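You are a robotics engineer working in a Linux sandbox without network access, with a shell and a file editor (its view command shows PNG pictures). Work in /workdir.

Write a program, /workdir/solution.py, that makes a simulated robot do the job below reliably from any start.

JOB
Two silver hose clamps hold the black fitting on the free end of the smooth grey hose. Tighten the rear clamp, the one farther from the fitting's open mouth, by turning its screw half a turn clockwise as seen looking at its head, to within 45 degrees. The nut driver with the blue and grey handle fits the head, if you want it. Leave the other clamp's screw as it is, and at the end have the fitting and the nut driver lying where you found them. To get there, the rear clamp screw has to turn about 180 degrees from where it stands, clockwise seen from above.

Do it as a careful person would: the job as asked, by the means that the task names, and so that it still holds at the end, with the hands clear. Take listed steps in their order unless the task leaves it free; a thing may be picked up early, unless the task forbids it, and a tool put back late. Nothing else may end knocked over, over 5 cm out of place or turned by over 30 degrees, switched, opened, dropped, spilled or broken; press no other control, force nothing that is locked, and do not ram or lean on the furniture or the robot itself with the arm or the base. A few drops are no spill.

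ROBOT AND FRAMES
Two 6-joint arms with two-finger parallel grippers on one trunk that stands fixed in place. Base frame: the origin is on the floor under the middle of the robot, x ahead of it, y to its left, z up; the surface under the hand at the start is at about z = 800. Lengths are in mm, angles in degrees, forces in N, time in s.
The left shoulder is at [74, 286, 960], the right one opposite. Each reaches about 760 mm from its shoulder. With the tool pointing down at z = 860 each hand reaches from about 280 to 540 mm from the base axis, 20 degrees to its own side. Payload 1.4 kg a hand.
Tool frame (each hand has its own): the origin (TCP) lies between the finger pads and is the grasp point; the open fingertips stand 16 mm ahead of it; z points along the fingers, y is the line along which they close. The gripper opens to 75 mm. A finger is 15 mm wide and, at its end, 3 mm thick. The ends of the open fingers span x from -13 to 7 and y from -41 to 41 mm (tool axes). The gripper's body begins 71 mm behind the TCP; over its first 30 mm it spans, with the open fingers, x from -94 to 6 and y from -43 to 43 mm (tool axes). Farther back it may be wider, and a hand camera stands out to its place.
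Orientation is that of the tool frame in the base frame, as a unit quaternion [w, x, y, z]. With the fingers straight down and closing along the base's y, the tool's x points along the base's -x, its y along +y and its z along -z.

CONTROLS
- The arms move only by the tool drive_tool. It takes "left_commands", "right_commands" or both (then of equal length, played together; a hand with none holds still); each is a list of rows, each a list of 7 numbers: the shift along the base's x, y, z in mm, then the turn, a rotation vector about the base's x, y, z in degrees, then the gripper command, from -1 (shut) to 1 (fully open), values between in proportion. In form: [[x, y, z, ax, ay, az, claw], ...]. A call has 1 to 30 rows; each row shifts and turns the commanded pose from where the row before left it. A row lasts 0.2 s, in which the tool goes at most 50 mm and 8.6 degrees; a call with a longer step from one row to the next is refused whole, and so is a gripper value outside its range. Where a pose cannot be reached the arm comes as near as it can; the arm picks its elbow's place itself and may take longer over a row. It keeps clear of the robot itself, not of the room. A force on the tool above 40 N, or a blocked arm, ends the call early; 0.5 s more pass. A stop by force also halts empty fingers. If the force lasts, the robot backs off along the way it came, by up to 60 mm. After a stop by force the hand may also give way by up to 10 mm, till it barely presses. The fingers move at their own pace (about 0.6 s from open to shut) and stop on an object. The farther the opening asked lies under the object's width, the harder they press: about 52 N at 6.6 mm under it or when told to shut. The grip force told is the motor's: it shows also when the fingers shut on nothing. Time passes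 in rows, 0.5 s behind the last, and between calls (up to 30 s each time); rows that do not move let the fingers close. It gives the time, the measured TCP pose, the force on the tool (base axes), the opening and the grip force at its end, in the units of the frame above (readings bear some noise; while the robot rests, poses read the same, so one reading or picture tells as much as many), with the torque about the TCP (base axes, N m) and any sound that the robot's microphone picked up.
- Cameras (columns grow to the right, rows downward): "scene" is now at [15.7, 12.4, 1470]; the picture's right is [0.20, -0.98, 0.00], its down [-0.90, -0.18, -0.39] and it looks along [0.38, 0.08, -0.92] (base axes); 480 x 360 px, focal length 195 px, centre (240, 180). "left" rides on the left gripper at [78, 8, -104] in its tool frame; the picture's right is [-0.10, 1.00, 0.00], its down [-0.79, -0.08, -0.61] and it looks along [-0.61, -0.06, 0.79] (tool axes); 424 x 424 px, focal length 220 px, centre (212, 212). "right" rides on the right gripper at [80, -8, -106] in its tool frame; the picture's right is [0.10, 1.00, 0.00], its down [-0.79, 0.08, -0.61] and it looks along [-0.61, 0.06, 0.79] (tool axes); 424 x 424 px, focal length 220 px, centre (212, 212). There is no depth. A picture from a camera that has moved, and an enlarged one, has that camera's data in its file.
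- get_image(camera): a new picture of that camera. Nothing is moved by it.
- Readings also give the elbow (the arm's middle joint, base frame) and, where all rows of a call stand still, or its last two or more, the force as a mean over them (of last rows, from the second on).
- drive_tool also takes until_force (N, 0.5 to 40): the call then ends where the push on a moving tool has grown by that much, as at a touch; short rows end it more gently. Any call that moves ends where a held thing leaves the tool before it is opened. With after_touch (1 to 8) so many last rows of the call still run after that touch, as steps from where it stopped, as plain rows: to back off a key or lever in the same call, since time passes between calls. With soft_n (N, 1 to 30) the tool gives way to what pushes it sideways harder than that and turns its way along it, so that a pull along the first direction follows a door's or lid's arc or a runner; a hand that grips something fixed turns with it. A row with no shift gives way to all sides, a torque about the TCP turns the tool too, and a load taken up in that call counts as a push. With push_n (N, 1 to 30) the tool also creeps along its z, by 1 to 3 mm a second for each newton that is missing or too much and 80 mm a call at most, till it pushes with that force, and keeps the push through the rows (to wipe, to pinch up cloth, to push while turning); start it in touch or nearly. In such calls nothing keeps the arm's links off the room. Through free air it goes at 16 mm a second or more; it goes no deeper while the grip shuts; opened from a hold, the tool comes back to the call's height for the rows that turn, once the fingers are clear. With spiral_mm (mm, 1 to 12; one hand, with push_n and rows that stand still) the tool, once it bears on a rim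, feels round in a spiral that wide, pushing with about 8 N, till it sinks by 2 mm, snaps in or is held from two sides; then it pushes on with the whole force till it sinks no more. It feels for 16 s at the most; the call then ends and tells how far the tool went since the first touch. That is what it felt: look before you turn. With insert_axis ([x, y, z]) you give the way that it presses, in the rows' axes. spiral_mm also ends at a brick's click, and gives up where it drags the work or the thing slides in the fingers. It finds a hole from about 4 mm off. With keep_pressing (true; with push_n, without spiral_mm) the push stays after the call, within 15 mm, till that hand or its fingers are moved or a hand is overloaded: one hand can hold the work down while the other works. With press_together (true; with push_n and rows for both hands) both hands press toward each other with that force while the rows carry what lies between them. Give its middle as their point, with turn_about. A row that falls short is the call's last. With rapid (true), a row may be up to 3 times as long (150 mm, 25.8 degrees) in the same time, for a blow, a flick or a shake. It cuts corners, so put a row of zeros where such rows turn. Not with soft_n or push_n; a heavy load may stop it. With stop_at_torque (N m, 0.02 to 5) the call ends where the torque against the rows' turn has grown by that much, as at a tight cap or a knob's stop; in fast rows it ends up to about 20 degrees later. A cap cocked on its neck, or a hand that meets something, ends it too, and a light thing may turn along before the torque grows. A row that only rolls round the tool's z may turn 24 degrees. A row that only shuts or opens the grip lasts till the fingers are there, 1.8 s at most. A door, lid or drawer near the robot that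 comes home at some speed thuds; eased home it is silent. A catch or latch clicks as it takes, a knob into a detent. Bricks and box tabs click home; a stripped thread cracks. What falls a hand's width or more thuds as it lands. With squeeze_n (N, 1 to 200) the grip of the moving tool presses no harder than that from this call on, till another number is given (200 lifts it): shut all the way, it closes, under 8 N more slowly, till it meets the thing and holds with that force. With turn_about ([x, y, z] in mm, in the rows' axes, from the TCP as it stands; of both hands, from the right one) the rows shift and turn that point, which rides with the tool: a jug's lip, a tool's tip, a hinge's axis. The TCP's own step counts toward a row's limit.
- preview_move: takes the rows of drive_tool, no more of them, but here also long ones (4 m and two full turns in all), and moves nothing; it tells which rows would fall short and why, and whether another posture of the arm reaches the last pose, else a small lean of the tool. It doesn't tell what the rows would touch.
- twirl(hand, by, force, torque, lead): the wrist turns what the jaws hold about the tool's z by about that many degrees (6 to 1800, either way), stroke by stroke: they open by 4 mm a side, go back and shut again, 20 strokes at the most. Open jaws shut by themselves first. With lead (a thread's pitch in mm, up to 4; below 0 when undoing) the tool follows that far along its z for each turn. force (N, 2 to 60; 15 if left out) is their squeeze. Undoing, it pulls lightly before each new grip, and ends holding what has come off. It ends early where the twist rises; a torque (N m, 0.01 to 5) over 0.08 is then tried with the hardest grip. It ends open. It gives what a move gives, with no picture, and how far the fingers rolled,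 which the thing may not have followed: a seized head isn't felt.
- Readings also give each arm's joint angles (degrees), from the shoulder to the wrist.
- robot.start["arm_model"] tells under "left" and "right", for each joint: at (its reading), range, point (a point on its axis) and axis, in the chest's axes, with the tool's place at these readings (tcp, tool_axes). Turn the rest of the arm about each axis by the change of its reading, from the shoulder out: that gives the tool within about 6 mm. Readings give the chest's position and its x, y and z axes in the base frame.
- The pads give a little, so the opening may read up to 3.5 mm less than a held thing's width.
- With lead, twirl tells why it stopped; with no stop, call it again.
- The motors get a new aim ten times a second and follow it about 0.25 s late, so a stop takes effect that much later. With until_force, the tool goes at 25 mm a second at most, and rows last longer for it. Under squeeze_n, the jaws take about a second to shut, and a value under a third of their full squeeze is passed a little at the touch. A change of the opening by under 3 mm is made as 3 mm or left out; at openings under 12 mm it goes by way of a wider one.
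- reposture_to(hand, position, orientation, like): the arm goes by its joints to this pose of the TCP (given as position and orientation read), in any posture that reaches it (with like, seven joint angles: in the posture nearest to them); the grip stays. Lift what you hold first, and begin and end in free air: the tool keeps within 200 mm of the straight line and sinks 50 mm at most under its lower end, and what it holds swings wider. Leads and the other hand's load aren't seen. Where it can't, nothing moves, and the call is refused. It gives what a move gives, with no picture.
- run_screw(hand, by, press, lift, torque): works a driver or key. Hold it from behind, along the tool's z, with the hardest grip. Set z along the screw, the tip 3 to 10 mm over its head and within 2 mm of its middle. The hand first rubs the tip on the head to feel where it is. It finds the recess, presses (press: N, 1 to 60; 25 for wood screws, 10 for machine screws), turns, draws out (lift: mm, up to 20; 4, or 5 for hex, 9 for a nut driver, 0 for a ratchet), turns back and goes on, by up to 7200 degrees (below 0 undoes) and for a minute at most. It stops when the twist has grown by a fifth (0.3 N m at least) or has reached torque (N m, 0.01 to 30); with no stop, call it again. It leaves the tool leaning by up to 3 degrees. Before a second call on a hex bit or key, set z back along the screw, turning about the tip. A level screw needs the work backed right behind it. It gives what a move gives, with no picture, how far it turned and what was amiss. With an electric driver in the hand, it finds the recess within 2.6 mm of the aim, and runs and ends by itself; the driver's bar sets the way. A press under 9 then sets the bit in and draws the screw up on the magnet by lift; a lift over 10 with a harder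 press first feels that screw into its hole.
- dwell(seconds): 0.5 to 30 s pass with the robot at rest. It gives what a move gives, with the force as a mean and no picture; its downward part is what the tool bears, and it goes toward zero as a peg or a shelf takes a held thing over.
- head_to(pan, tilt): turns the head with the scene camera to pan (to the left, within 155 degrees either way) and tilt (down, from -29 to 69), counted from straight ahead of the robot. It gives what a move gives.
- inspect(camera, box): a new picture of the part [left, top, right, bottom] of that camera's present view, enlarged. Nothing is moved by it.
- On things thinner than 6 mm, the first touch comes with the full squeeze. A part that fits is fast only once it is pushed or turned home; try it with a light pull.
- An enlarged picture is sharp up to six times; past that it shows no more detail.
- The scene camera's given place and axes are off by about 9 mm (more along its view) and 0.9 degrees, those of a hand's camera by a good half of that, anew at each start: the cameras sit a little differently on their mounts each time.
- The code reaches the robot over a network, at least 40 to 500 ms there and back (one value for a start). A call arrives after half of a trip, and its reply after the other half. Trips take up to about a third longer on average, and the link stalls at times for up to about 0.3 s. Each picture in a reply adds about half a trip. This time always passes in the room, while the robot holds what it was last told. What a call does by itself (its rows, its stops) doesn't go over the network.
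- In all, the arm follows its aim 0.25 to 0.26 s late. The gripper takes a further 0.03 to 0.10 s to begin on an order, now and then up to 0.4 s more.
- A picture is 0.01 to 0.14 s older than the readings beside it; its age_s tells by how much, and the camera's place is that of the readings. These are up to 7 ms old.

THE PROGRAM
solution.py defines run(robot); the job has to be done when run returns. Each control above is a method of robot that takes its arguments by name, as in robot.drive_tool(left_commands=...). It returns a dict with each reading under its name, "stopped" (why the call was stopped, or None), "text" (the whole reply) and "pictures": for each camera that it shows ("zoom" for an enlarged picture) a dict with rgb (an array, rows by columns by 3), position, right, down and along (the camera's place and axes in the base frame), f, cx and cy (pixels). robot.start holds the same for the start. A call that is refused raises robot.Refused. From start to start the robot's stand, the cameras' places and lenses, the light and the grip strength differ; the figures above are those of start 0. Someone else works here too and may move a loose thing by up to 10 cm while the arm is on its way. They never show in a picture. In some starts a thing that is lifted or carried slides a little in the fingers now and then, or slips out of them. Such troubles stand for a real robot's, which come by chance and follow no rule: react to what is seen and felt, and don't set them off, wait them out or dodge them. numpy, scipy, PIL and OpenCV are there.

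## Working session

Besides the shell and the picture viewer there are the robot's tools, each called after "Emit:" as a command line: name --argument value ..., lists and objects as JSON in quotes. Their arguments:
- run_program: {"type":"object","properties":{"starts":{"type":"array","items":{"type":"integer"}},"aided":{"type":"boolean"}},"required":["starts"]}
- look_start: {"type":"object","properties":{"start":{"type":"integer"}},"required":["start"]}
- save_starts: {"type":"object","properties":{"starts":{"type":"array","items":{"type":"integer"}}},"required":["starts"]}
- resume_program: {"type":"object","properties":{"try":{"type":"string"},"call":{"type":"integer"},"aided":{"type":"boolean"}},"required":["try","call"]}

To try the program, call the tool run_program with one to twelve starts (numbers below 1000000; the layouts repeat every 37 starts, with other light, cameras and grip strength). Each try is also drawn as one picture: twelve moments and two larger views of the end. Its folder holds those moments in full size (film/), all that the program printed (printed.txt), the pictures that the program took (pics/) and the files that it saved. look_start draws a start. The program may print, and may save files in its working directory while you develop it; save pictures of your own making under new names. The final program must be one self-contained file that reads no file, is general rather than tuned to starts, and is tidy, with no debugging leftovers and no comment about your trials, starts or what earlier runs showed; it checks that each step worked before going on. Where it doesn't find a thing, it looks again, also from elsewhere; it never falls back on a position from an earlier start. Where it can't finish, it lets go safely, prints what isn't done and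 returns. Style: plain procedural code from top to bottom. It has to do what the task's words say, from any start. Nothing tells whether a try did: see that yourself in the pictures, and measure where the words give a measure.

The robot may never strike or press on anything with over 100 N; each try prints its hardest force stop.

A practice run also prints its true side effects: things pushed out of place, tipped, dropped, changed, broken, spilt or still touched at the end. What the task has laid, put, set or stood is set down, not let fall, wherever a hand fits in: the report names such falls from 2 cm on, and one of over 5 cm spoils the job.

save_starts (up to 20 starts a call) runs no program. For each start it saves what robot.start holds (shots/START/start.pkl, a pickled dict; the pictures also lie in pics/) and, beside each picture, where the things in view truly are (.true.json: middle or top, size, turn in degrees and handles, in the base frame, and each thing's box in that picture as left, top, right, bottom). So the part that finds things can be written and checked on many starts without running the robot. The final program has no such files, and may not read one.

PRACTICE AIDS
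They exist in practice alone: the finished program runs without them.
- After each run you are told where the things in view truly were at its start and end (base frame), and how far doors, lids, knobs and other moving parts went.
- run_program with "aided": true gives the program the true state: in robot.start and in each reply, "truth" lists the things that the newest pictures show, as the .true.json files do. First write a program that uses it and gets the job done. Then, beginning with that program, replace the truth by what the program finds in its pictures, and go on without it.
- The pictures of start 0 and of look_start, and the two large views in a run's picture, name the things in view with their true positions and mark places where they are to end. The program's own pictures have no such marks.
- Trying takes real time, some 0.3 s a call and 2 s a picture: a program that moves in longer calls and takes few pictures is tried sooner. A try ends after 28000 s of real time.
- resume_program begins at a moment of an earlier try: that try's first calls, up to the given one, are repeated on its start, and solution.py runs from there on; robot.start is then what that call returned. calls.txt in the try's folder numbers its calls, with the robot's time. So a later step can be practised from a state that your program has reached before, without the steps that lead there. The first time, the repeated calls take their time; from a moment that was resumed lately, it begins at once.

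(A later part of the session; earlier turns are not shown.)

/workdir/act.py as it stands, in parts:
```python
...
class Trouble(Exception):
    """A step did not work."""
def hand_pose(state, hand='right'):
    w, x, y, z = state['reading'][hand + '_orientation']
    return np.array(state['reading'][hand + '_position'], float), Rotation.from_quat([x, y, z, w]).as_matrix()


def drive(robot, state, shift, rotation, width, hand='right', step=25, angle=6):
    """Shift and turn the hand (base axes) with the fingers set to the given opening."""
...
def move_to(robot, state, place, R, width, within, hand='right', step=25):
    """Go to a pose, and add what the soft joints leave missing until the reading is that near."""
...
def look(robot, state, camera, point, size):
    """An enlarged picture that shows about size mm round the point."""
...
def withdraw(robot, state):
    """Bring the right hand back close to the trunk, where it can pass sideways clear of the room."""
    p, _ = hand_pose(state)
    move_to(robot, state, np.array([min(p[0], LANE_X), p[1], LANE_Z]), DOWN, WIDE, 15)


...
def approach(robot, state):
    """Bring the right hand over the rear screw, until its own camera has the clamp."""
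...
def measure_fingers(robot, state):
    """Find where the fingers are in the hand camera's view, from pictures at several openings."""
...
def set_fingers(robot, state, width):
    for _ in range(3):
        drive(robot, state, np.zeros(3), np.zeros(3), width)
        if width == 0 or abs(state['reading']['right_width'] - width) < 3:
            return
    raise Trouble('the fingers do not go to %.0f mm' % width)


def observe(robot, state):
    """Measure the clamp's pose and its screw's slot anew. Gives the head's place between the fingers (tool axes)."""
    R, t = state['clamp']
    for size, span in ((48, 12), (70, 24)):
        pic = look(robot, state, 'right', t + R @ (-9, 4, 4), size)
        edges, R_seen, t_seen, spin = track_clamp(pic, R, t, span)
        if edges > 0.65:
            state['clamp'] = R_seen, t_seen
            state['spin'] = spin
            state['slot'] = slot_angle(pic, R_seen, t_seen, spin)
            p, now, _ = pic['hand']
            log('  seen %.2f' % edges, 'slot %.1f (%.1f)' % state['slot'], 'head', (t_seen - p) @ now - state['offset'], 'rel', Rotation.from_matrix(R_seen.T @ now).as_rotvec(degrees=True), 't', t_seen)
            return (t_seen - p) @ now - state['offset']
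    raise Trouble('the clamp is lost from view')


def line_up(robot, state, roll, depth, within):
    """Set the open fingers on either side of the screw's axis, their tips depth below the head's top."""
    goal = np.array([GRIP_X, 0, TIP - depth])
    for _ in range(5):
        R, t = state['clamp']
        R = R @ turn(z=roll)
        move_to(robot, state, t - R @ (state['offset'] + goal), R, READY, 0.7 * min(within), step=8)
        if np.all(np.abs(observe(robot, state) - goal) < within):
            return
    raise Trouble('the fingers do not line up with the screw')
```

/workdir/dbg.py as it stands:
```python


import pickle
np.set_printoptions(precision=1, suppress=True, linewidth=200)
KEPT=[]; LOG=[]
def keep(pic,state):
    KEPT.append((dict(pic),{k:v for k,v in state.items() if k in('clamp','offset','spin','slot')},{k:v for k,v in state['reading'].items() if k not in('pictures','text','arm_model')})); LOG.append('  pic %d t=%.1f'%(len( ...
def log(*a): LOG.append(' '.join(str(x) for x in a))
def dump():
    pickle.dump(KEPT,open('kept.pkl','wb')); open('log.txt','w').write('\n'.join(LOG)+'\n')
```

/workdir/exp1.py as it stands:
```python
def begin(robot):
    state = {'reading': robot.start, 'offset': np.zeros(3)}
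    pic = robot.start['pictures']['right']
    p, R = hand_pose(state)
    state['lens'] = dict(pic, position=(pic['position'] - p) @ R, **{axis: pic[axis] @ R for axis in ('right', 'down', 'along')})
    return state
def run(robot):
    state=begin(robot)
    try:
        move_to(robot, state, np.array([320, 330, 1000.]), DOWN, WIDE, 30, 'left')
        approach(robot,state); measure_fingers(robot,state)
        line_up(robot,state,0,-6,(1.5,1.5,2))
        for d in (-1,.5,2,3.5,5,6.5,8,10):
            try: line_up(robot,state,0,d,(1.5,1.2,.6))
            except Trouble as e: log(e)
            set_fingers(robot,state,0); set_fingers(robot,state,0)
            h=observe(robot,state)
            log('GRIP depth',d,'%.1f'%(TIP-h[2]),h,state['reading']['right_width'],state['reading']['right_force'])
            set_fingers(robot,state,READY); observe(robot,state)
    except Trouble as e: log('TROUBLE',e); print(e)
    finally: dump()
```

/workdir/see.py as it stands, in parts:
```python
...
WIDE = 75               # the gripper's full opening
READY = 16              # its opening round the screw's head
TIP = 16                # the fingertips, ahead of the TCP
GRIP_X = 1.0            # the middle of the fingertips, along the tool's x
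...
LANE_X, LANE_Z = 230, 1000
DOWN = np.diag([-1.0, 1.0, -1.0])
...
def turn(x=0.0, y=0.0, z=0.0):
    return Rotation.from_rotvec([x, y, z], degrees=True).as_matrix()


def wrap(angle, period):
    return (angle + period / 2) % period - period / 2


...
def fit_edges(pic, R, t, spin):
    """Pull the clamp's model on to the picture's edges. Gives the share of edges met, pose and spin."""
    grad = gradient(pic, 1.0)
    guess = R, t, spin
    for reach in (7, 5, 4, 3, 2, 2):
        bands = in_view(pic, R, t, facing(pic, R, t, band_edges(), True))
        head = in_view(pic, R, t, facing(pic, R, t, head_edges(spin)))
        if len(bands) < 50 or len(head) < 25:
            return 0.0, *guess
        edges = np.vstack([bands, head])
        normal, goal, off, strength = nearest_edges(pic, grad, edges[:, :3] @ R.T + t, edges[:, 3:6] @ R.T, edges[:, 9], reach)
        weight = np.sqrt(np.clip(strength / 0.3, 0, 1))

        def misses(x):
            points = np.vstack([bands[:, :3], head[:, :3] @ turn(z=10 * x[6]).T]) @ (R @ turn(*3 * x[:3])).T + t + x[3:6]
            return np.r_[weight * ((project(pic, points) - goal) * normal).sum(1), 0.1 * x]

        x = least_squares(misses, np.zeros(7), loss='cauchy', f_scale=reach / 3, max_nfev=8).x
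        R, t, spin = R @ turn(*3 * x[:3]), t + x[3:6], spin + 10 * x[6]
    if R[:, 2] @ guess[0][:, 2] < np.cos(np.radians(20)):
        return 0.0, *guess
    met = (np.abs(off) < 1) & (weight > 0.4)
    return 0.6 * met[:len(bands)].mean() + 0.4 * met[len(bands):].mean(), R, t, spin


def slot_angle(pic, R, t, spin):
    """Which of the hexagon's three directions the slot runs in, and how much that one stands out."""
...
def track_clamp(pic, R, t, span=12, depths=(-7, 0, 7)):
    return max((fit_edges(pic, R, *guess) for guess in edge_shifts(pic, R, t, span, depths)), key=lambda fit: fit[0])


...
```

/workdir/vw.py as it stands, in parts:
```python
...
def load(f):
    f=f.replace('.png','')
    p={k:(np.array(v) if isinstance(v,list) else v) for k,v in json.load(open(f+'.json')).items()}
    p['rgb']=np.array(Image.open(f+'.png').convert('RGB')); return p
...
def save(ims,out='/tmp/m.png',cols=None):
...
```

```bash
cd /workdir && cat runs/011_start9/log.txt | cut -c1-170
```

```text
   move left [ 320.  330. 1000.] [-0.9  0.4 -0.7] [ 0.6 -0.3  0.1] [-4.9, -2.2, -3.7]
   move right [ 230.  -171.8 1000. ] [ 2.5  0.7 -0.4] [0.3 0.  0.2] [3.1, 1.2, 2.3]
   move right [ 230 -300 1000] [-0.1 -0.6  0.4] [-0.5 -0.3 -0.2] [2.9, 1.4, 1.4]
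  pic 0 t=7.2
  pic 1 t=7.2
search scene 0.91 0.84 [378.1 -81.2 821.4] [ 0.1 -0.2 -1. ] [-0.1  1.  -0.2]
   move right [ 230.   -62.7 1000. ] [-3.4 -1.7  1.3] [0.3 0.3 0.2] [-1.9, -2.8, -0.8]
   move right [365.7 -62.7 903.4] [-3.2  0.4  1.5] [-0.   0.1 -0.3] [-8.5, -6.3, -2.1]
  pic 2 t=15.8
  pic 3 t=15.8
search right 0.90 0.88 [ 364.8 -113.5  839.8] [ 0.1 -0.3 -1. ] [-0.1  1.  -0.3]
   move right [358.9 -98.2 898.5] [ 2.7  1.5 -6.1] [-0.4  0.2  0.1] [4.4, 4.5, 0.6]
   move right [358.9 -98.2 898.5] [ 2.3  1.1 -0.2] [-0.1 -0.2  0.1] [6.2, 5.4, 0.5]
  pic 4 t=20.8
fingers [ 2.2 -0.4 -1.6] 0.89
   move right [361.2 -97.9 897. ] [-0.9 -0.2  0.7] [ 0.1 -0.1  0. ] [2.2, 1.3, 0.5]
  pic 5 t=23.6
fingers [ 2.1 -0.4 -1.7] 0.87
   move right [ 363.3 -103.7  874.8] [-0.2  0.7  4.6] [ 0.4 -0.6 -0.1] [1.7, 1.4, 1.6]
  pic 6 t=26.6
fingers [ 2.1 -0.4 -1.7] 0.88
   move right [ 363.3 -103.7  874.8] [-1.  -0.9  1.4] [-0.1  0.1 -0.1] [-3.1, -1.5, 0.0]
  pic 7 t=29.7
fingers [ 2.1 -0.4 -1.7] 0.87
   move right [ 365.8 -107.6  859.4] [1.6 2.  2.4] [ 0.4 -0.5  0.2] [0.7, -0.5, 1.7]
   move right [ 365.8 -107.6  859.4] [ 0.6 -0.  -0.9] [0.  0.1 0.2] [0.7, 0.7, 1.2]
   move right [ 365.8 -107.6  859.4] [ 0.2 -0.2 -0.9] [ 0.  0. -0.] [0.4, 0.2, 0.8]
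  pic 8 t=33.8
  seen 0.89 slot -0.0 (12.8) head [ 0.2  3.1 21.5] rel [-0.  -0.3 -0.2] t [ 365.3 -110.5  838.6]
   move right [ 366.4 -104.5  858.2] [-2.2 -2.7 -1.5] [-0.3  0.3  0.2] [-6.1, -5.6, -0.4]
   move right [ 366.4 -104.5  858.2] [1.1 0.  0.3] [-0.2  0.1  0.1] [-5.0, -4.4, -0.3]
   move right [ 366.4 -104.5  858.2] [ 1.9  0.1 -0. ] [-0.1 -0.1 -0.2] [0.1, -0.4, 1.1]
   move right [ 366.4 -104.5  858.2] [-0.2 -0.5 -1.1] [-0.2  0.2 -0.3] [1.7, 0.9, 1.2]
   move right [ 366.4 -104.5  858.2] [-0.3 -0.6 -2.3] [-0.1  0.3  0. ] [2.4, 1.1, -0.8]
   move right [ 366.4 -104.5  858.2] [-0.4 -0.3 -2.2] [-0.1  0.2  0.1] [2.4, 2.1, 0.0]
  pic 9 t=39.5
  seen 0.87 slot -0.1 (20.0) head [ 0.9  1.2 18.9] rel [0.3 0.4 0.1] t [ 364.5 -108.9  839.1]
   move right [ 365.6 -103.   858.8] [-0.5 -1.5 -0.5] [-0.2  0.1 -0.2] [-2.4, -2.5, -2.2]
   move right [ 365.6 -103.   858.8] [-0.7  0.1  0.4] [-0.1  0.   0.2] [0.7, -0.2, -0.6]
  pic 10 t=42.1
  seen 0.89 slot 0.1 (6.0) head [ 0.4  0.  22.4] rel [ 0.   0.  -0.1] t [ 364.4 -108.8  839.1]
   move right [ 366.  -104.1  854. ] [1.6 3.  4.3] [ 0.4 -0.7 -0. ] [2.4, 1.6, 0.9]
   move right [ 366.  -104.1  854. ] [-0.3 -0.1 -0.2] [ 0.2 -0.2 -0.1] [2.5, 3.0, 1.0]
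  pic 11 t=44.3
  seen 0.87 slot 0.8 (14.7) head [-0.3 -1.2 17.6] rel [ 0.2  0.2 -0. ] t [ 365.7 -109.9  838.7]
   move right [ 367.1 -105.4  853.6] [-1.2  0.7 -0.1] [-0.2  0.3  0.1] [0.3, 1.0, 0.8]
   move right [ 367.1 -105.4  853.6] [ 0.2 -0.5 -0.5] [-0.1  0.  -0. ] [4.0, 4.2, 1.3]
   move right [ 367.1 -105.4  853.6] [-0.1 -0.6 -0.8] [-0.1  0.1 -0. ] [1.1, 1.0, -0.9]
   move right [ 367.1 -105.4  853.6] [-0.1 -0.8 -0.7] [-0.1  0.3 -0. ] [-0.3, 1.2, -1.1]
   move right [ 367.1 -105.4  853.6] [-0.1  0.3 -1.7] [ 0.4 -0.2  0. ] [2.4, 2.7, -0.9]
   move right [ 367.1 -105.4  853.6] [-1.7 -0.6 -0.1] [-0.2  0.4  0.4] [1.1, 0.2, -0.2]
  pic 12 t=50.0
  seen 0.88 slot 0.5 (14.5) head [-0.7  0.8 16.9] rel [-0.2  0.2 -0.5] t [ 365.5 -109.5  838.6]
   move right [ 366.9 -104.9  853.4] [-0.3 -0.4  0.6] [0.4 0.1 0.1] [-0.1, 0.7, -1.0]
   move right [ 366.9 -104.9  853.4] [1.3 1.7 3.4] [ 0.2 -0.4  0. ] [-2.6, -3.2, 0.6]
   move right [ 366.9 -104.9  853.4] [2.1 1.6 2.6] [ 0.4 -0.6  0. ] [2.9, 2.5, 0.9]
   move right [ 366.9 -104.9  853.4] [ 0.6 -0.8  0.5] [-0.3  0.1 -0.2] [2.5, 2.6, 1.4]
   move right [ 366.9 -104.9  853.4] [-1.  -0.3 -2.5] [-0.2  0.1 -0.1] [-1.1, -1.3, -0.6]
   move right [ 366.9 -104.9  853.4] [-1.7 -1.7 -2. ] [-0.3  0.3 -0.1] [-1.4, -1.1, -0.9]
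  pic 13 t=55.6
  seen 0.88 slot 0.5 (14.8) head [-0.7  1.2 14.6] rel [0.2 0.3 0.1] t [ 364.9 -109.3  838.7]
   move right [ 366.4 -104.7  853.6] [-0.  -0.9 -0.9] [-0.1  0.1  0.2] [-1.2, -1.1, -0.9]
   move right [ 366.4 -104.7  853.6] [-0.1 -0.4 -0.4] [-0.1 -0.   0.2] [-1.1, -1.4, -1.7]
   move right [ 366.4 -104.7  853.6] [ 0.1 -0.  -0.4] [-0.1 -0.1 -0.3] [-0.6, -0.9, -1.4]
  pic 14 t=58.8
  seen 0.88 slot 0.6 (12.1) head [ 1.1  0.6 16.3] rel [ 0.2 -0.1  0.4] t [ 364.8 -108.6  838.8]
   move right [ 366.3 -104.   853.7] [1.5 1.3 1.7] [ 0.2 -0.3 -0.1] [-2.4, -2.7, -1.1]
   move right [ 366.3 -104.   853.7] [ 0.4 -0.1 -0.1] [ 0.1 -0.2 -0.2] [3.5, 3.3, 0.5]
   move right [ 366.3 -104.   853.7] [-1.  -1.3  0.6] [-0.2  0.3 -0. ] [-2.7, -2.6, 0.2]
   move right [ 366.3 -104.   853.7] [-0.6 -0.9  0.6] [-0.1  0.3  0.1] [-4.6, -4.0, 0.1]
   move right [ 366.3 -104.   853.7] [0.2 1.5 0.3] [ 0.3 -0.3  0.2] [-0.8, -0.6, -0.5]
   move right [ 366.3 -104.   853.7] [ 1.   0.4 -0.1] [ 0.3 -0.2  0. ] [-4.3, -4.0, 0.1]
  pic 15 t=64.4
  seen 0.87 slot -0.1 (15.7) head [ 2.2 -1.3 16.9] rel [-0.3 -0.2 -0.1] t [ 364.8 -109.5  839. ]
the fingers do not line up with the screw
  pic 16 t=66.9
  pic 17 t=66.9
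TROUBLE the clamp is lost from view
```

```bash
cd /workdir && cat > kv.py <<'E'
import sys,pickle; from vw import *
K=pickle.load(open(f'runs/{sys.argv[1]}/kept.pkl','rb'))
idx=[int(a) for a in sys.argv[2:]]
ims=[]
for i in idx:
    p=K[i][0]; im=p['rgb'].copy(); cv2.putText(im,f"{i} w{K[i][2]['right_width']}",(4,16),0,.55,(0,255,0),1); ims.append(im)
save(ims,cols=min(4,len(ims)))
E
python3 kv.py 011_start9 8 15 16 17
```

```text
(no output)
```

View /tmp/m.png

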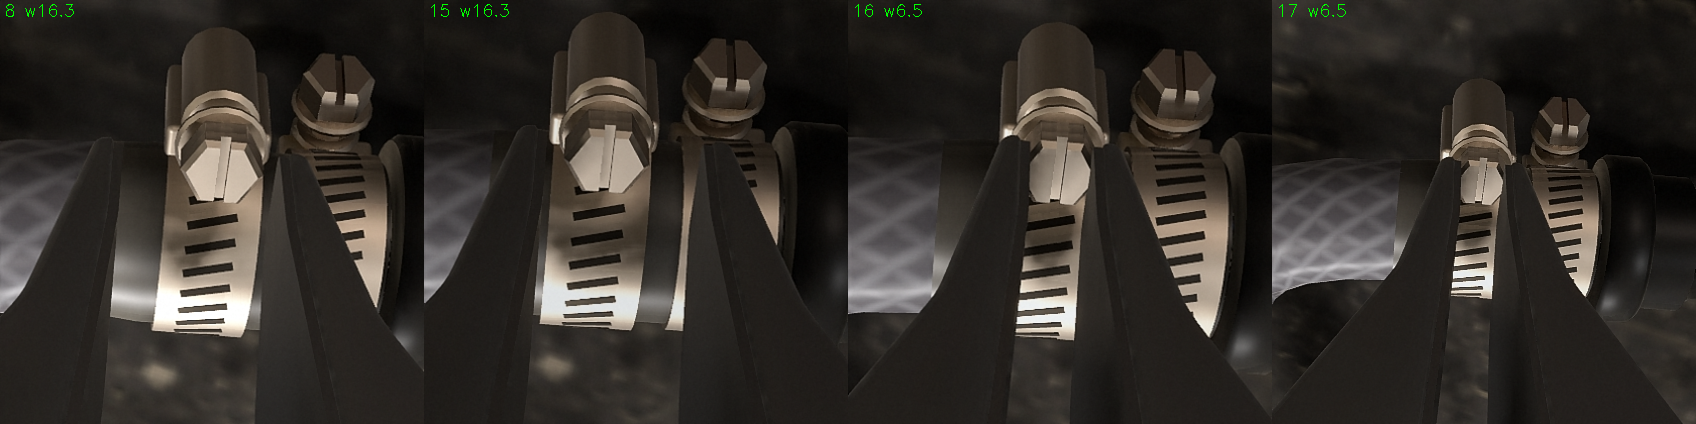

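```bash
cd /workdir && sed -i 's/len(head) < 25/len(head) < 8/' see.py && cat > t8.py <<'E'
from see import *; import pickle,sys
np.set_printoptions(precision=1,suppress=True)
K=pickle.load(open('runs/011_start9/kept.pkl','rb'))
for i in (15,16,17):
    p,st,r=K[i]; q,R,t,spin=track_clamp(p,*st['clamp']); P,now,w=p['hand']; print(i,q,(t-P)@now-st['offset'],t,P,spin)
E
python3 t8.py
python3 - <<'E'
s=open('/workdir/exp1.py').read()
a=s.index("        line_up(robot,state,0,-6"); b=s.index("    except Trouble as e: log('TROUBLE'")
s=s[:a]+"""        for d in (-6,-4,-2,0,2,4,6,8,10,12):
            R,t=state['clamp']
            move_to(robot,state,t-R@(state['offset']+(1,0,TIP+12)),R,READY,2,step=8)
            h=observe(robot,state); R,t=state['clamp']
            move_to(robot,state,t-R@(state['offset']+(1,0,TIP-d)),R,READY,20,step=4)
            h0=observe(robot,state)
            set_fingers(robot,state,0); set_fingers(robot,state,0)
            h=observe(robot,state)
            log('GRIP depth',d,'open %.1f shut %.1f'%(TIP-h0[2],TIP-h[2]),h0,h,state['reading']['right_width'],state['reading']['right_force'],state['clamp'][1])
            set_fingers(robot,state,READY)
"""+s[b:]
open('/workdir/exp1.py','w').write(s)
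E
cat see.py act.py dbg.py exp1.py > solution.py
```

```text
15 0.8708006279434851 [ 2.2 -1.3 16.9] [ 364.8 -109.5  839. ] [ 367.3 -103.6  853.6] -0.08266909458994158
16 0.5971786833855799 [ 3.2 -0.1 16. ] [ 363.4 -107.9  839.8] [ 367.1 -103.1  853.9] 2.70513676106116
17 0.6210526315789474 [ 2.   0.2 22.7] [ 365.2 -109.1  833.4] [ 367.1 -103.1  853.9] 28.08916754786857
```

Emit:
run_program --starts '[9]'

```text
start 9: the program ran to its end; ended at 78 s after 79 calls; force stops 0; side effects: rear screw is still touched; picture: runs/012_start9/film.png
truly, at the start (base frame, mm): rear clamp screw middle [365.0, -102.0, 835.0], turned to 0.0 degrees (shut 0.0, open 1980.0); front clamp screw middle [369.0, -93.0, 808.0], turned to 0.0 degrees (shut 0.0, open 720.0); cam adapter middle [378.0, -81.0, 816.0], turned -174.0 degrees; outlet hose middle [499.0, -120.0, 851.0]; nut driver middle [300.0, 312.0, 816.0], turned 90.0 degrees; timber offcut middle [590.0, -164.0, 818.0], turned 90.0 degrees; gauge coupler first cam lever middle [459.0, 341.0, 818.0], turned to 0.0 degrees (shut 0.0, open 125.0); gauge coupler second cam lever middle [510.0, 343.0, 818.0], turned to 0.0 degrees (shut 0.0, open 125.0); gauge coupler middle [482.0, 390.0, 827.0], turned -177.0 degrees; pump wire middle [691.0, -182.0, 824.0]
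truly, at the end (base frame, mm): rear clamp screw middle [365.0, -102.0, 835.0], turned to -0.0 degrees (shut 0.0, open 1980.0); cam adapter middle [378.0, -81.0, 816.0], turned -174.0 degrees; front clamp screw middle [369.0, -93.0, 808.0], turned to 0.0 degrees (shut 0.0, open 720.0); outlet hose middle [499.0, -120.0, 851.0]; nut driver middle [300.0, 312.0, 816.0], turned 90.0 degrees; gauge coupler first cam lever middle [459.0, 341.0, 818.0], turned to 0.0 degrees (shut 0.0, open 125.0); timber offcut middle [590.0, -164.0, 818.0], turned 90.0 degrees; gauge coupler middle [482.0, 390.0, 827.0], turned -177.0 degrees; gauge coupler second cam lever middle [510.0, 343.0, 818.0], turned to 0.0 degrees (shut 0.0, open 125.0); pump wire middle [691.0, -182.0, 824.0]; hose clamp middle [572.0, 461.0, 809.0], turned -170.0 degrees; clamp tray middle [600.0, 465.0, 815.0], turned 90.0 degrees; hose clamp middle [621.0, 417.0, 809.0], turned 100.0 degrees; hose clamp middle [621.0, 507.0, 809.0], turned -70.0 degrees; battery plug middle [535.0, 688.0, 893.0], turned 90.0 degrees; strainer bowl middle [728.0, 405.0, 875.0], turned 90.0 degrees
truly, parts that move: rear clamp screw turns from 0 (shut) to 1980 (open) degrees: 0 at the start, 0 to 0 on the way, -0 at the end; front clamp screw turns from 0 (shut) to 720 (open) degrees: 0 at the start, 0 to 0 on the way, 0 at the end; gauge coupler first cam lever turns from 0 (shut) to 125 (open) degrees: 0 at the start, 0 to 0 on the way, 0 at the end; gauge coupler second cam lever turns from 0 (shut) to 125 (open) degrees: 0 at the start, 0 to 0 on the way, 0 at the end; supply valve lever turns from 0 (shut) to 90 (open) degrees: 0 at the start, 0 to 0 on the way, 0 at the end; pump outlet clamp screw turns from 0 (shut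) to 720 (open) degrees: 630 at the start, 630 to 630 on the way, 630 at the end
the clamp is lost from view
```

```bash
cd /workdir && grep -h "GRIP\|TROUB" runs/012_start9/log.txt | cut -c1-170; tail -22 runs/012_start9/log.txt | cut -c1-150
```

```text
GRIP depth -6 open -6.3 shut -3.7 [ 0.6  2.1 22.3] [ 1.7  1.7 19.7] 0.0 [-1.1, -1.2, 0.5] [ 363.8 -109.8  840.1]
GRIP depth -4 open -8.4 shut -6.5 [ 1.8 -1.7 24.4] [ 1.9 -1.5 22.5] 0.0 [1.7, 2.4, -0.7] [ 364.3 -110.4  839.6]
GRIP depth -2 open -10.0 shut -9.3 [ 0.2 -0.  26. ] [ 0.3  0.  25.3] 0.0 [-1.7, -1.6, 0.6] [ 365.  -110.1  838.9]
GRIP depth 0 open -3.9 shut -6.3 [ 3.   0.4 19.9] [ 3.2  0.2 22.3] 0.0 [1.1, 0.8, 0.4] [ 364.5 -111.6  834.8]
GRIP depth 2 open -4.3 shut -3.8 [ 2.3 -0.3 20.3] [ 2.9  0.4 19.8] 0.0 [-3.8, -2.3, -0.3] [ 364.7 -110.8  839. ]
TROUBLE the clamp is lost from view
  seen 0.78 slot 63.5 (1.3) head [ 3.2  0.2 22.3] rel [0.4 5.7 2.5] t [ 364.5 -111.6  834.8]
GRIP depth 0 open -3.9 shut -6.3 [ 3.   0.4 19.9] [ 3.2  0.2 22.3] 0.0 [1.1, 0.8, 0.4] [ 364.5 -111.6  834.8]
   move right [ 362.4 -104.7  860.3] [-0.3 -1.5 -6.4] [-0.2  1.  -0.6] [1.7, 1.6, -0.2]
   move right [ 362.4 -104.7  860.3] [-1.1 -0.6 -1.7] [-0.3  0.3  0.1] [1.7, 0.9, -1.8]
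   move right [ 362.4 -104.7  860.3] [-0.5 -0.2 -0.3] [-0.1  0.   0. ] [-1.5, -1.0, -1.9]
  pic 20 t=65.3
  seen 0.90 slot 0.2 (12.9) head [-0.8  0.8 24.8] rel [-0.6 -5.4 -1.9] t [ 364.9 -109.9  837.6]
   move right [ 366.7 -106.   849.5] [0.3 0.5 7. ] [ 0.2 -1.3  0.8] [-7.4, -3.7, 0.9]
  pic 21 t=67.2
  seen 0.89 slot 0.4 (16.6) head [ 2.3 -0.3 20.3] rel [-0.  -1.9 -0.6] t [ 365.1 -111.5  838.4]
  pic 22 t=69.7
  seen 0.94 slot -0.1 (1.1) head [ 2.9  0.4 19.8] rel [ 0.1 -1.9 -0.6] t [ 364.7 -110.8  839. ]
GRIP depth 2 open -4.3 shut -3.8 [ 2.3 -0.3 20.3] [ 2.9  0.4 19.8] 0.0 [-3.8, -2.3, -0.3] [ 364.7 -110.8  839. ]
   move right [ 365.4 -103.4  864.4] [ 0.  -0.1  0.3] [-0.1 -0.1  0.1] [-6.8, -5.6, -1.4]
  pic 23 t=72.3
  seen 0.90 slot 0.0 (5.0) head [ 1.3 -0.2 28.5] rel [0.2 0.1 0.1] t [ 364.6 -111.3  838.8]
   move right [ 366.6 -107.9  848.8] [1.6 1.8 2.4] [ 0.3 -0.3 -0.6] [0.3, 0.8, 1.2]
  pic 24 t=74.6
  seen 0.87 slot 0.3 (15.7) head [ 2.2 -0.6 14.6] rel [-0.2 -0.   0.7] t [ 365.3 -110.9  838.7]
  pic 25 t=77.1
  pic 26 t=77.1
TROUBLE the clamp is lost from view
```

```bash
cd /workdir && sed -i 's/len(head) < 8/len(head) < 25/' see.py && python3 - <<'E'
s=open('/workdir/exp1.py').read()
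a=s.index("        for d in (-6"); b=s.index("    except Trouble as e: log('TROUBLE'")
s=s[:a]+"""        R,t=state['clamp']
        move_to(robot,state,t-R@(state['offset']+(1,0,TIP+14)),R,READY,2,step=8)
        h=observe(robot,state)
        for i in range(22):
            R,t=state['clamp']; p,now=hand_pose(state)
            e=h-(1,0,0); e[2]=3 if h[2]>22 else 1.2; e[:2]*=.5
            drive(robot,state,now@e,np.zeros(3),READY)
            h=observe(robot,state); p0,_=hand_pose(state); f0=state['reading']['right_force']
            if h[2]<19.5:
                set_fingers(robot,state,0); set_fingers(robot,state,0); p1,_=hand_pose(state)
                log('GRIP depth %.1f'%(TIP-h[2]),h,'moved',(p1-p0)@now,'w',state['reading']['right_width'],f0,state['reading']['right_force'],state['clamp'][1])
                look(robot,state,'right',t,48)
                set_fingers(robot,state,READY)
            if h[2]<5: break
        drive(robot,state,-40*now[:,2],np.zeros(3),READY)
"""+s[b:]
open('/workdir/exp1.py','w').write(s)
E
cat see.py act.py dbg.py exp1.py > solution.py
```

```text
(no output)
```

Emit:
run_program --starts '[9,2]'

```text
start 9: the program ran to its end; ended at 130 s after 150 calls; force stops 0; side effects: none; picture: runs/013_start9/film.png
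truly, at the start (base frame, mm): rear clamp screw middle [365.0, -102.0, 835.0], turned to 0.0 degrees (shut 0.0, open 1980.0); front clamp screw middle [369.0, -93.0, 808.0], turned to 0.0 degrees (shut 0.0, open 720.0); cam adapter middle [378.0, -81.0, 816.0], turned -174.0 degrees; outlet hose middle [499.0, -120.0, 851.0]; nut driver middle [300.0, 312.0, 816.0], turned 90.0 degrees; timber offcut middle [590.0, -164.0, 818.0], turned 90.0 degrees; gauge coupler first cam lever middle [459.0, 341.0, 818.0], turned to 0.0 degrees (shut 0.0, open 125.0); gauge coupler second cam lever middle [510.0, 343.0, 818.0], turned to 0.0 degrees (shut 0.0, open 125.0); gauge coupler middle [482.0, 390.0, 827.0], turned -177.0 degrees; pump wire middle [691.0, -182.0, 824.0]
truly, at the end (base frame, mm): rear clamp screw middle [365.0, -107.0, 835.0], turned to -0.0 degrees (shut 0.0, open 1980.0); cam adapter middle [377.0, -85.0, 816.0], turned -173.0 degrees; front clamp screw middle [369.0, -97.0, 808.0], turned to 0.0 degrees (shut 0.0, open 720.0); outlet hose middle [499.0, -122.0, 851.0]; nut driver middle [300.0, 312.0, 816.0], turned 90.0 degrees; gauge coupler first cam lever middle [459.0, 341.0, 818.0], turned to 0.0 degrees (shut 0.0, open 125.0); timber offcut middle [590.0, -164.0, 818.0], turned 90.0 degrees; gauge coupler middle [482.0, 390.0, 827.0], turned -177.0 degrees; gauge coupler second cam lever middle [510.0, 343.0, 818.0], turned to 0.0 degrees (shut 0.0, open 125.0); pump wire middle [691.0, -182.0, 824.0]; hose clamp middle [572.0, 461.0, 809.0], turned -170.0 degrees; clamp tray middle [600.0, 465.0, 815.0], turned 90.0 degrees; hose clamp middle [621.0, 417.0, 809.0], turned 100.0 degrees; hose clamp middle [621.0, 507.0, 809.0], turned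 -70.0 degrees; battery plug middle [535.0, 688.0, 893.0], turned 90.0 degrees; strainer bowl middle [728.0, 405.0, 875.0], turned 90.0 degrees
truly, parts that move: rear clamp screw turns from 0 (shut) to 1980 (open) degrees: 0 at the start, 0 to 0 on the way, -0 at the end; front clamp screw turns from 0 (shut) to 720 (open) degrees: 0 at the start, 0 to 0 on the way, 0 at the end; gauge coupler first cam lever turns from 0 (shut) to 125 (open) degrees: 0 at the start, 0 to 0 on the way, 0 at the end; gauge coupler second cam lever turns from 0 (shut) to 125 (open) degrees: 0 at the start, 0 to 0 on the way, 0 at the end; supply valve lever turns from 0 (shut) to 90 (open) degrees: 0 at the start, 0 to 0 on the way, 0 at the end; pump outlet clamp screw turns from 0 (shut) to 720 (open) degrees: 630 at the start, 630 to 630 on the way, 630 at the end

start 2: the program ran to its end; ended at 116 s after 143 calls; force stops 0; side effects: none; picture: runs/013_start2/film.png
truly, at the start (base frame, mm): rear clamp screw middle [415.0, -152.0, 835.0], turned to 0.0 degrees (shut 0.0, open 1980.0); front clamp screw middle [419.0, -143.0, 808.0], turned to 0.0 degrees (shut 0.0, open 720.0); cam adapter middle [428.0, -131.0, 816.0], turned -175.0 degrees; outlet hose middle [549.0, -170.0, 851.0]; nut driver middle [350.0, 262.0, 816.0], turned 90.0 degrees; timber offcut middle [640.0, -214.0, 818.0], turned 90.0 degrees; gauge coupler first cam lever middle [509.0, 291.0, 818.0], turned to 0.0 degrees (shut 0.0, open 125.0); gauge coupler middle [532.0, 340.0, 827.0], turned -177.0 degrees; test valve lever middle [516.0, 365.0, 845.0], turned to 0.0 degrees (shut 0.0, open 90.0)
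truly, at the end (base frame, mm): rear clamp screw middle [414.0, -163.0, 836.0], turned to 0.0 degrees (shut 0.0, open 1980.0); cam adapter middle [425.0, -141.0, 817.0], turned -171.0 degrees; front clamp screw middle [417.0, -153.0, 808.0], turned to 0.0 degrees (shut 0.0, open 720.0); outlet hose middle [550.0, -173.0, 851.0]; nut driver middle [350.0, 262.0, 816.0], turned 90.0 degrees; timber offcut middle [640.0, -214.0, 818.0], turned 90.0 degrees; test valve lever middle [516.0, 365.0, 845.0], turned to 0.0 degrees (shut 0.0, open 90.0); gauge coupler middle [532.0, 340.0, 827.0], turned -177.0 degrees; dust cap second cam lever middle [499.0, 498.0, 818.0], turned to -0.0 degrees (shut 0.0, open 125.0); dust cap middle [525.0, 501.0, 818.0], turned -10.0 degrees; dust cap first cam lever middle [549.0, 489.0, 818.0], turned to -0.0 degrees (shut 0.0, open 125.0); pump wire middle [741.0, -232.0, 824.0]; clamp tray middle [650.0, 415.0, 815.0], turned 90.0 degrees; hose clamp middle [671.0, 367.0, 809.0], turned 100.0 degrees; worn rubber gasket middle [605.0, 550.0, 802.0], turned 90.0 degrees; battery plug middle [585.0, 637.0, 893.0], turned 90.0 degrees
truly, parts that move: rear clamp screw turns from 0 (shut) to 1980 (open) degrees: 0 at the start, 0 to 0 on the way, 0 at the end; front clamp screw turns from 0 (shut) to 720 (open) degrees: 0 at the start, 0 to 0 on the way, 0 at the end; gauge coupler first cam lever turns from 0 (shut) to 125 (open) degrees: 0 at the start, 0 to 0 on the way, 0 at the end; test valve lever turns from 0 (shut) to 90 (open) degrees: 0 at the start, 0 to 0 on the way, 0 at the end; dust cap second cam lever turns from 0 (shut) to 125 (open) degrees: -0 at the start, -0 to -0 on the way, -0 at the end; dust cap first cam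 lever turns from 0 (shut) to 125 (open) degrees: -0 at the start, -0 to -0 on the way, -0 at the end; pump outlet clamp screw turns from 0 (shut) to 720 (open) degrees: 630 at the start, 630 to 630 on the way, 630 at the end
```

```bash
cd /workdir && for s in 9 2; do grep -h "GRIP\|TROUB\|fingers" runs/013_start$s/log.txt | cut -c1-170; done
```

```text
fingers [ 1.6 -0.5 -1.9] 0.91
fingers [ 1.8 -0.2 -1.8] 0.88
fingers [ 1.9 -0.4 -1.7] 0.88
fingers [ 1.9 -0.4 -1.7] 0.87
GRIP depth -2.6 [ 0.3  1.2 18.6] moved [-0.   0.1  0.1] w 0.0 [-1.1, -1.3, 1.0] [-0.4, -0.7, 1.0] [ 364.5 -108.8  839. ]
GRIP depth -2.2 [-0.6  5.6 18.2] moved [-0.6  0.7  0.2] w 0.0 [-0.8, -0.8, 2.1] [-0.6, 1.1, 2.2] [ 364.1 -104.9  837.9]
GRIP depth -2.4 [-1.5  5.9 18.4] moved [0.2 1.8 0.5] w 0.0 [-3.6, -4.3, 1.2] [-3.4, -3.1, 1.8] [ 364.2 -104.8  837.2]
GRIP depth -2.3 [-2.4  5.4 18.3] moved [0.  1.4 0.3] w 0.0 [-4.1, -3.8, 2.2] [-4.1, -4.0, 2.3] [ 364.6 -104.2  836.5]
GRIP depth 5.2 [-2.1 -2.4 10.8] moved [-1.   0.7 -0.3] w 6.7 [-5.5, -5.6, -0.6] [-3.1, -2.6, 0.4] [ 365.8 -106.   838.6]
GRIP depth 6.1 [-0.7 -1.1  9.9] moved [-1.  -0.1  0.4] w 6.7 [-5.0, -3.1, 0.9] [-3.1, -3.6, 0.4] [ 366.  -102.9  838.9]
GRIP depth 7.2 [-0.   0.4  8.8] moved [ 0.1  0.1 -0.1] w 6.7 [-3.3, -1.4, 0.3] [-3.8, -2.6, 1.5] [ 366.8 -101.7  838.7]
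GRIP depth 7.1 [-0.   0.2  8.9] moved [ 0.4 -0.1  0.1] w 7.4 [-1.0, 0.4, 0.4] [-3.3, -2.6, 1.1] [ 367.3 -101.7  838.5]
GRIP depth 8.0 [-0. -2.  8.] moved [-0.2  0.2  0.3] w 7.7 [-3.3, -1.7, 1.3] [-0.1, 0.8, 1.9] [ 367.3 -103.8  839. ]
GRIP depth 8.2 [-0.2 -3.6  7.8] moved [-0.2 -0.3  0.2] w 7.7 [0.5, 1.4, 2.1] [2.5, 2.7, 2.5] [ 367.7 -105.3  838.6]
GRIP depth 9.0 [ 0.4 -3.1  7. ] moved [-0.  -0.4  0.5] w 7.7 [0.1, 2.0, 2.1] [1.7, 2.5, 2.4] [ 367.5 -105.6  839.1]
GRIP depth 8.4 [-0.4 -3.2  7.6] moved [-0.4 -0.8  0.4] w 7.7 [0.3, 2.1, 1.9] [2.0, 3.3, 2.6] [ 368.7 -106.7  837.9]
GRIP depth 9.7 [ 0.5 -3.3  6.3] moved [-0.1 -0.4  0.1] w 7.7 [-0.8, 1.9, 2.4] [-0.2, 2.2, 3.6] [ 368.6 -108.1  838.8]
GRIP depth 9.9 [ 0.6 -3.7  6.1] moved [-0.3 -1.3  0.1] w 7.7 [1.9, 3.9, 2.2] [0.9, 2.4, 2.7] [ 369.1 -109.7  837.7]
GRIP depth 9.6 [ 0.7 -3.6  6.4] moved [-0.4 -1.1  0.1] w 7.7 [1.8, 3.7, 4.1] [1.5, 2.5, 3.0] [ 368.9 -111.3  837.2]
GRIP depth 9.6 [ 0.6 -4.   6.4] moved [-0.4 -1.6  0.2] w 7.7 [3.5, 6.5, 2.5] [1.5, 2.8, 2.3] [ 369.3 -113.3  837.1]
GRIP depth 9.6 [ 0.9 -3.6  6.4] moved [-0.5 -1.4  0.3] w 7.7 [0.4, 3.7, 4.2] [1.7, 3.7, 3.4] [ 369.  -114.5  837.3]
GRIP depth 9.2 [ 0.9 -3.5  6.8] moved [-0.7 -1.3  0.1] w 7.7 [1.5, 4.3, 4.1] [0.7, 3.5, 4.6] [ 369.1 -116.5  836.8]
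GRIP depth 9.3 [ 1.1 -3.8  6.7] moved [-0.3 -1.6  0.1] w 7.7 [0.4, 5.0, 4.9] [0.2, 3.3, 4.1] [ 369.1 -118.7  836.8]
fingers [ 3.9 -1.   2.4] 0.78
fingers [ 3.8 -0.8  2.3] 0.81
fingers [ 4.2 -0.8  2. ] 0.81
fingers [ 3.9 -0.6  2.4] 0.81
GRIP depth -2.5 [ 0.6 -0.4 18.5] moved [ 0.6 -1.1  1.4] w 0.0 [0.8, 1.3, 1.6] [0.6, 1.2, 1.5] [ 410.5 -154.2  831.9]
GRIP depth -0.9 [ 0.5  0.4 16.9] moved [-0.  -0.1  0.5] w 6.5 [-0.3, 0.6, 1.0] [1.2, 1.2, 1.9] [ 410.5 -154.5  831.9]
GRIP depth -0.2 [ 0.4  0.4 16.2] moved [-0.2 -0.3  0.4] w 6.5 [-1.1, -0.4, 1.2] [0.7, 1.8, 1.5] [ 410.6 -154.5  832.1]
GRIP depth 1.9 [ 0.2  0.2 14.1] moved [-0.3  0.2  0.1] w 6.5 [-1.2, -1.0, 1.1] [3.8, 2.5, 2.7] [ 410.6 -154.7  831.8]
GRIP depth 4.2 [ 0.3  0.4 11.8] moved [-0.5  0.3  0.5] w 6.5 [4.2, 4.1, 0.1] [-1.9, 0.0, 1.2] [ 411.  -154.   832.2]
GRIP depth 4.9 [ 1.9  0.4 11.1] moved [0.2 0.  0.1] w 6.5 [-0.4, 0.4, 0.6] [-2.3, -0.4, 1.8] [ 410.7 -153.7  832.3]
GRIP depth 5.4 [ 1.5  0.1 10.6] moved [0.1 0.1 0.3] w 6.5 [-1.0, 0.6, 1.2] [-1.6, -0.2, 1.7] [ 410.7 -153.7  832.1]
GRIP depth 6.6 [1.9 0.2 9.4] moved [ 0.1 -0.1  0. ] w 6.5 [-1.1, 0.3, 2.0] [-0.2, -1.3, 1.6] [ 410.4 -153.6  832.2]
GRIP depth 8.3 [ 1.1 -0.7  7.7] moved [ 0.4 -0.3  0.4] w 6.5 [2.4, 2.2, 1.8] [1.7, 1.4, 1.7] [ 410.3 -154.4  832.2]
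GRIP depth 8.6 [ 0.3 -0.2  7.4] moved [ 0.4 -0.1  1. ] w 7.5 [-0.4, -0.6, 1.9] [2.8, 1.8, 2.2] [ 410.7 -154.7  831.9]
GRIP depth 9.6 [ 0.3 -3.4  6.4] moved [-0.1 -1.2 -0.2] w 7.5 [1.4, 2.5, 2.4] [-3.0, -1.5, 1.3] [ 410.5 -157.9  831.7]
GRIP depth 10.0 [ 0.4 -3.4  6. ] moved [ 0.2 -0.5 -0.1] w 7.5 [0.0, 0.4, 1.8] [-2.5, -0.7, 1.7] [ 411.  -158.9  831.6]
GRIP depth 10.0 [ 0.  -3.3  6. ] moved [-0.3 -0.6  0.1] w 7.5 [-1.7, 0.3, 1.6] [0.5, 1.4, 2.0] [ 411.1 -159.1  831.7]
GRIP depth 10.2 [-0.  -3.1  5.8] moved [-0.4 -0.8  0.2] w 7.5 [-0.7, 1.3, 2.9] [0.8, 2.8, 2.9] [ 411.5 -159.5  831.5]
GRIP depth 10.4 [ 0.4 -3.6  5.6] moved [-0.2 -0.8  0.1] w 7.5 [-0.5, 1.3, 1.3] [0.5, 2.6, 2.5] [ 412.3 -162.1  830.3]
GRIP depth 10.4 [ 0.4 -3.4  5.6] moved [-0.2 -0.7  0.1] w 7.5 [-0.1, 2.4, 2.6] [0.2, 2.6, 2.9] [ 412.6 -163.   830.2]
GRIP depth 10.3 [ 0.4 -3.7  5.7] moved [-0.4 -1.   0.2] w 7.5 [0.8, 2.9, 2.8] [0.4, 2.5, 2.8] [ 413.3 -165.   829.7]
GRIP depth 10.3 [ 1.  -3.6  5.7] moved [-0.2 -0.7  0.2] w 7.5 [1.8, 3.3, 3.7] [2.4, 3.7, 4.1] [ 413.3 -167.   829.1]
```

```bash
cd /workdir && python3 - <<'E'
s=open('act.py').read()
s=s[:s.index("def observe(")]
s+='''def observe(robot, state):
    """Measure the clamp anew. Gives the place of the head's top between the fingers (tool axes)."""
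    R, t = state['clamp']
    for size, span in ((52, 12), (80, 24)):
        pic = look(robot, state, 'right', t + R @ (-9, 4, 4), size)
        edges, R_seen, t_seen, spin = track_clamp(pic, R, t, span)
        if edges > 0.68:
            state['clamp'] = R_seen, t_seen
            state['slot'] = slot_angle(pic, R_seen, t_seen, spin)
            p, now, _ = pic['hand']
            log('  seen %.2f' % edges, 'slot %.1f (%.1f)' % state['slot'], 'head', (t_seen - p) @ now - state['offset'], 'rel', Rotation.from_matrix(R_seen.T @ now).as_rotvec(degrees=True), 't', t_seen)
            return (t_seen - p) @ now - state['offset']
        log('  unseen %.2f' % edges)
    raise Trouble('the clamp is lost from view')


def hold_over(robot, state, roll, clearance, width):
    """Put the fingertips that far over the screw's head, rolled about its axis."""
    R, t = state['clamp']
    R = R @ turn(z=roll)
    move_to(robot, state, t - R @ (state['offset'] + (GRIP_X, 0, TIP + clearance)), R, width, 2.5, step=8)


def read_slot(robot, state):
    """The angle (modulo 180) of the slot in the screw's head, seen from other sides if it is faint."""
    readings = []
    for roll in (0, 25, -25):
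        hold_over(robot, state, roll, 18, 36)
        observe(robot, state)
        readings.append(state['slot'])
        angle, clearness = max(readings, key=lambda reading: reading[1])
        if clearness > 3:
            break
    if clearness < 1.5:
        raise Trouble("the slot in the screw's head cannot be made out")
    return angle


def straddle(robot, state, roll):
    """Lower the open fingers on either side of the head. Tells whether they stand right to grip it."""
    hold_over(robot, state, roll, 12, READY)
    for _ in range(12):
        x, y, z = observe(robot, state) - (GRIP_X, 0, TIP - GRIP_DEPTH)
        centred = abs(x) < 2.5 and abs(y) < 2.5
        if z < -3:
            return False
        if centred and z < 1.5:
            return True
        sink = min(0.8 * z, 6) if centred and z > 0 else 0
        drive(robot, state, hand_pose(state)[1] @ (0.7 * x, 0.7 * y, sink), np.zeros(3), READY, step=3)
    return False


def let_go(robot, state):
    """Open the fingers a little and lift them off the head, along its axis."""
    set_fingers(robot, state, LOOSE)
    drive(robot, state, -24 * hand_pose(state)[1][:, 2], np.zeros(3), LOOSE, step=6)


def stroke(robot, state, slot, wanted):
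    """Grip the head and turn it clockwise, by wanted degrees or as far as the fingers have room. Gives the roll made."""
    roll = (slot - FIRST_ROLL) % 60 + FIRST_ROLL
    by = min(wanted, LAST_ROLL - roll)
    if not straddle(robot, state, roll):
        let_go(robot, state)
        return 0.0
    set_fingers(robot, state, 0)
    set_fingers(robot, state, 0)
    p0,R0=hand_pose(state); r=state['reading']
    log('STROKE %.0f by %.0f' % (roll, by), 'w', r['right_width'], r['right_finger_force'], r['right_force'], '%.2f' % (r['right_moment'] @ R0[:, 2]))
    if not 4.5 < state['reading']['right_width'] < 9:
        let_go(robot, state)
        return 0.0
    drive(robot, state, np.zeros(3), by * hand_pose(state)[1][:, 2], 0, angle=4)
    p1,R1=hand_pose(state); r=state['reading']
    log('  rolled', Rotation.from_matrix(R0.T @ R1).as_rotvec(degrees=True), 'shift', (p1-p0)@R0, 'w', r['right_width'], r['right_force'], '%.2f' % (r['right_moment'] @ R0[:, 2]))
    look(robot,state,'right',state['clamp'][1],60)
    let_go(robot, state)
    return by


def tighten(robot, state):
    """Turn the screw stroke by stroke, measuring after each how far it has gone."""
    slot = read_slot(robot, state)
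    for _ in range(10):
        by = stroke(robot, state, slot, HALF_TURN - state['turned'])
        before, slot = slot, read_slot(robot, state)
        state['turned'] += by / 2 + wrap(slot - before - by / 2, 180)
        log('TURNED %.1f' % state['turned'], state['clamp'][1])
        if state['turned'] > HALF_TURN - 10:
            return
    raise Trouble('the screw does not follow the fingers')


def run(robot):
    state = {'reading': robot.start, 'offset': np.zeros(3), 'turned': 0.0}
    pic = robot.start['pictures']['right']
    p, R = hand_pose(state)
    state['lens'] = dict(pic, position=(pic['position'] - p) @ R, **{axis: pic[axis] @ R for axis in ('right', 'down', 'along')})
    try:
        move_to(robot, state, np.array([320, 330, LANE_Z]), DOWN, WIDE, 30, 'left')
        approach(robot, state)
        measure_fingers(robot, state)
        tighten(robot, state)
        print('The rear clamp screw is turned by %.0f degrees.' % state['turned'])
    except Trouble as trouble:
        print('Not done: %s. The screw is turned by %.0f of 180 degrees.' % (trouble, state['turned']))
    finally:
        dump()
    let_go(robot, state)
    drive(robot, state, -40 * hand_pose(state)[1][:, 2], np.zeros(3), WIDE)
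    withdraw(robot, state)
'''
open('act.py','w').write(s)
s=open('see.py').read()
s=s.replace("READY = 16              # its opening round the screw's head\n","""READY = 20              # its opening on the way down round the screw's head
LOOSE = 14              # its opening on the way up again
GRIP_DEPTH = 3.0        # the fingertips under the head's top
FIRST_ROLL, LAST_ROLL = -35, 50
HALF_TURN = 180
""")
open('see.py','w').write(s)
E
cat see.py act.py dbg.py > solution.py
```

```text
(no output)
```

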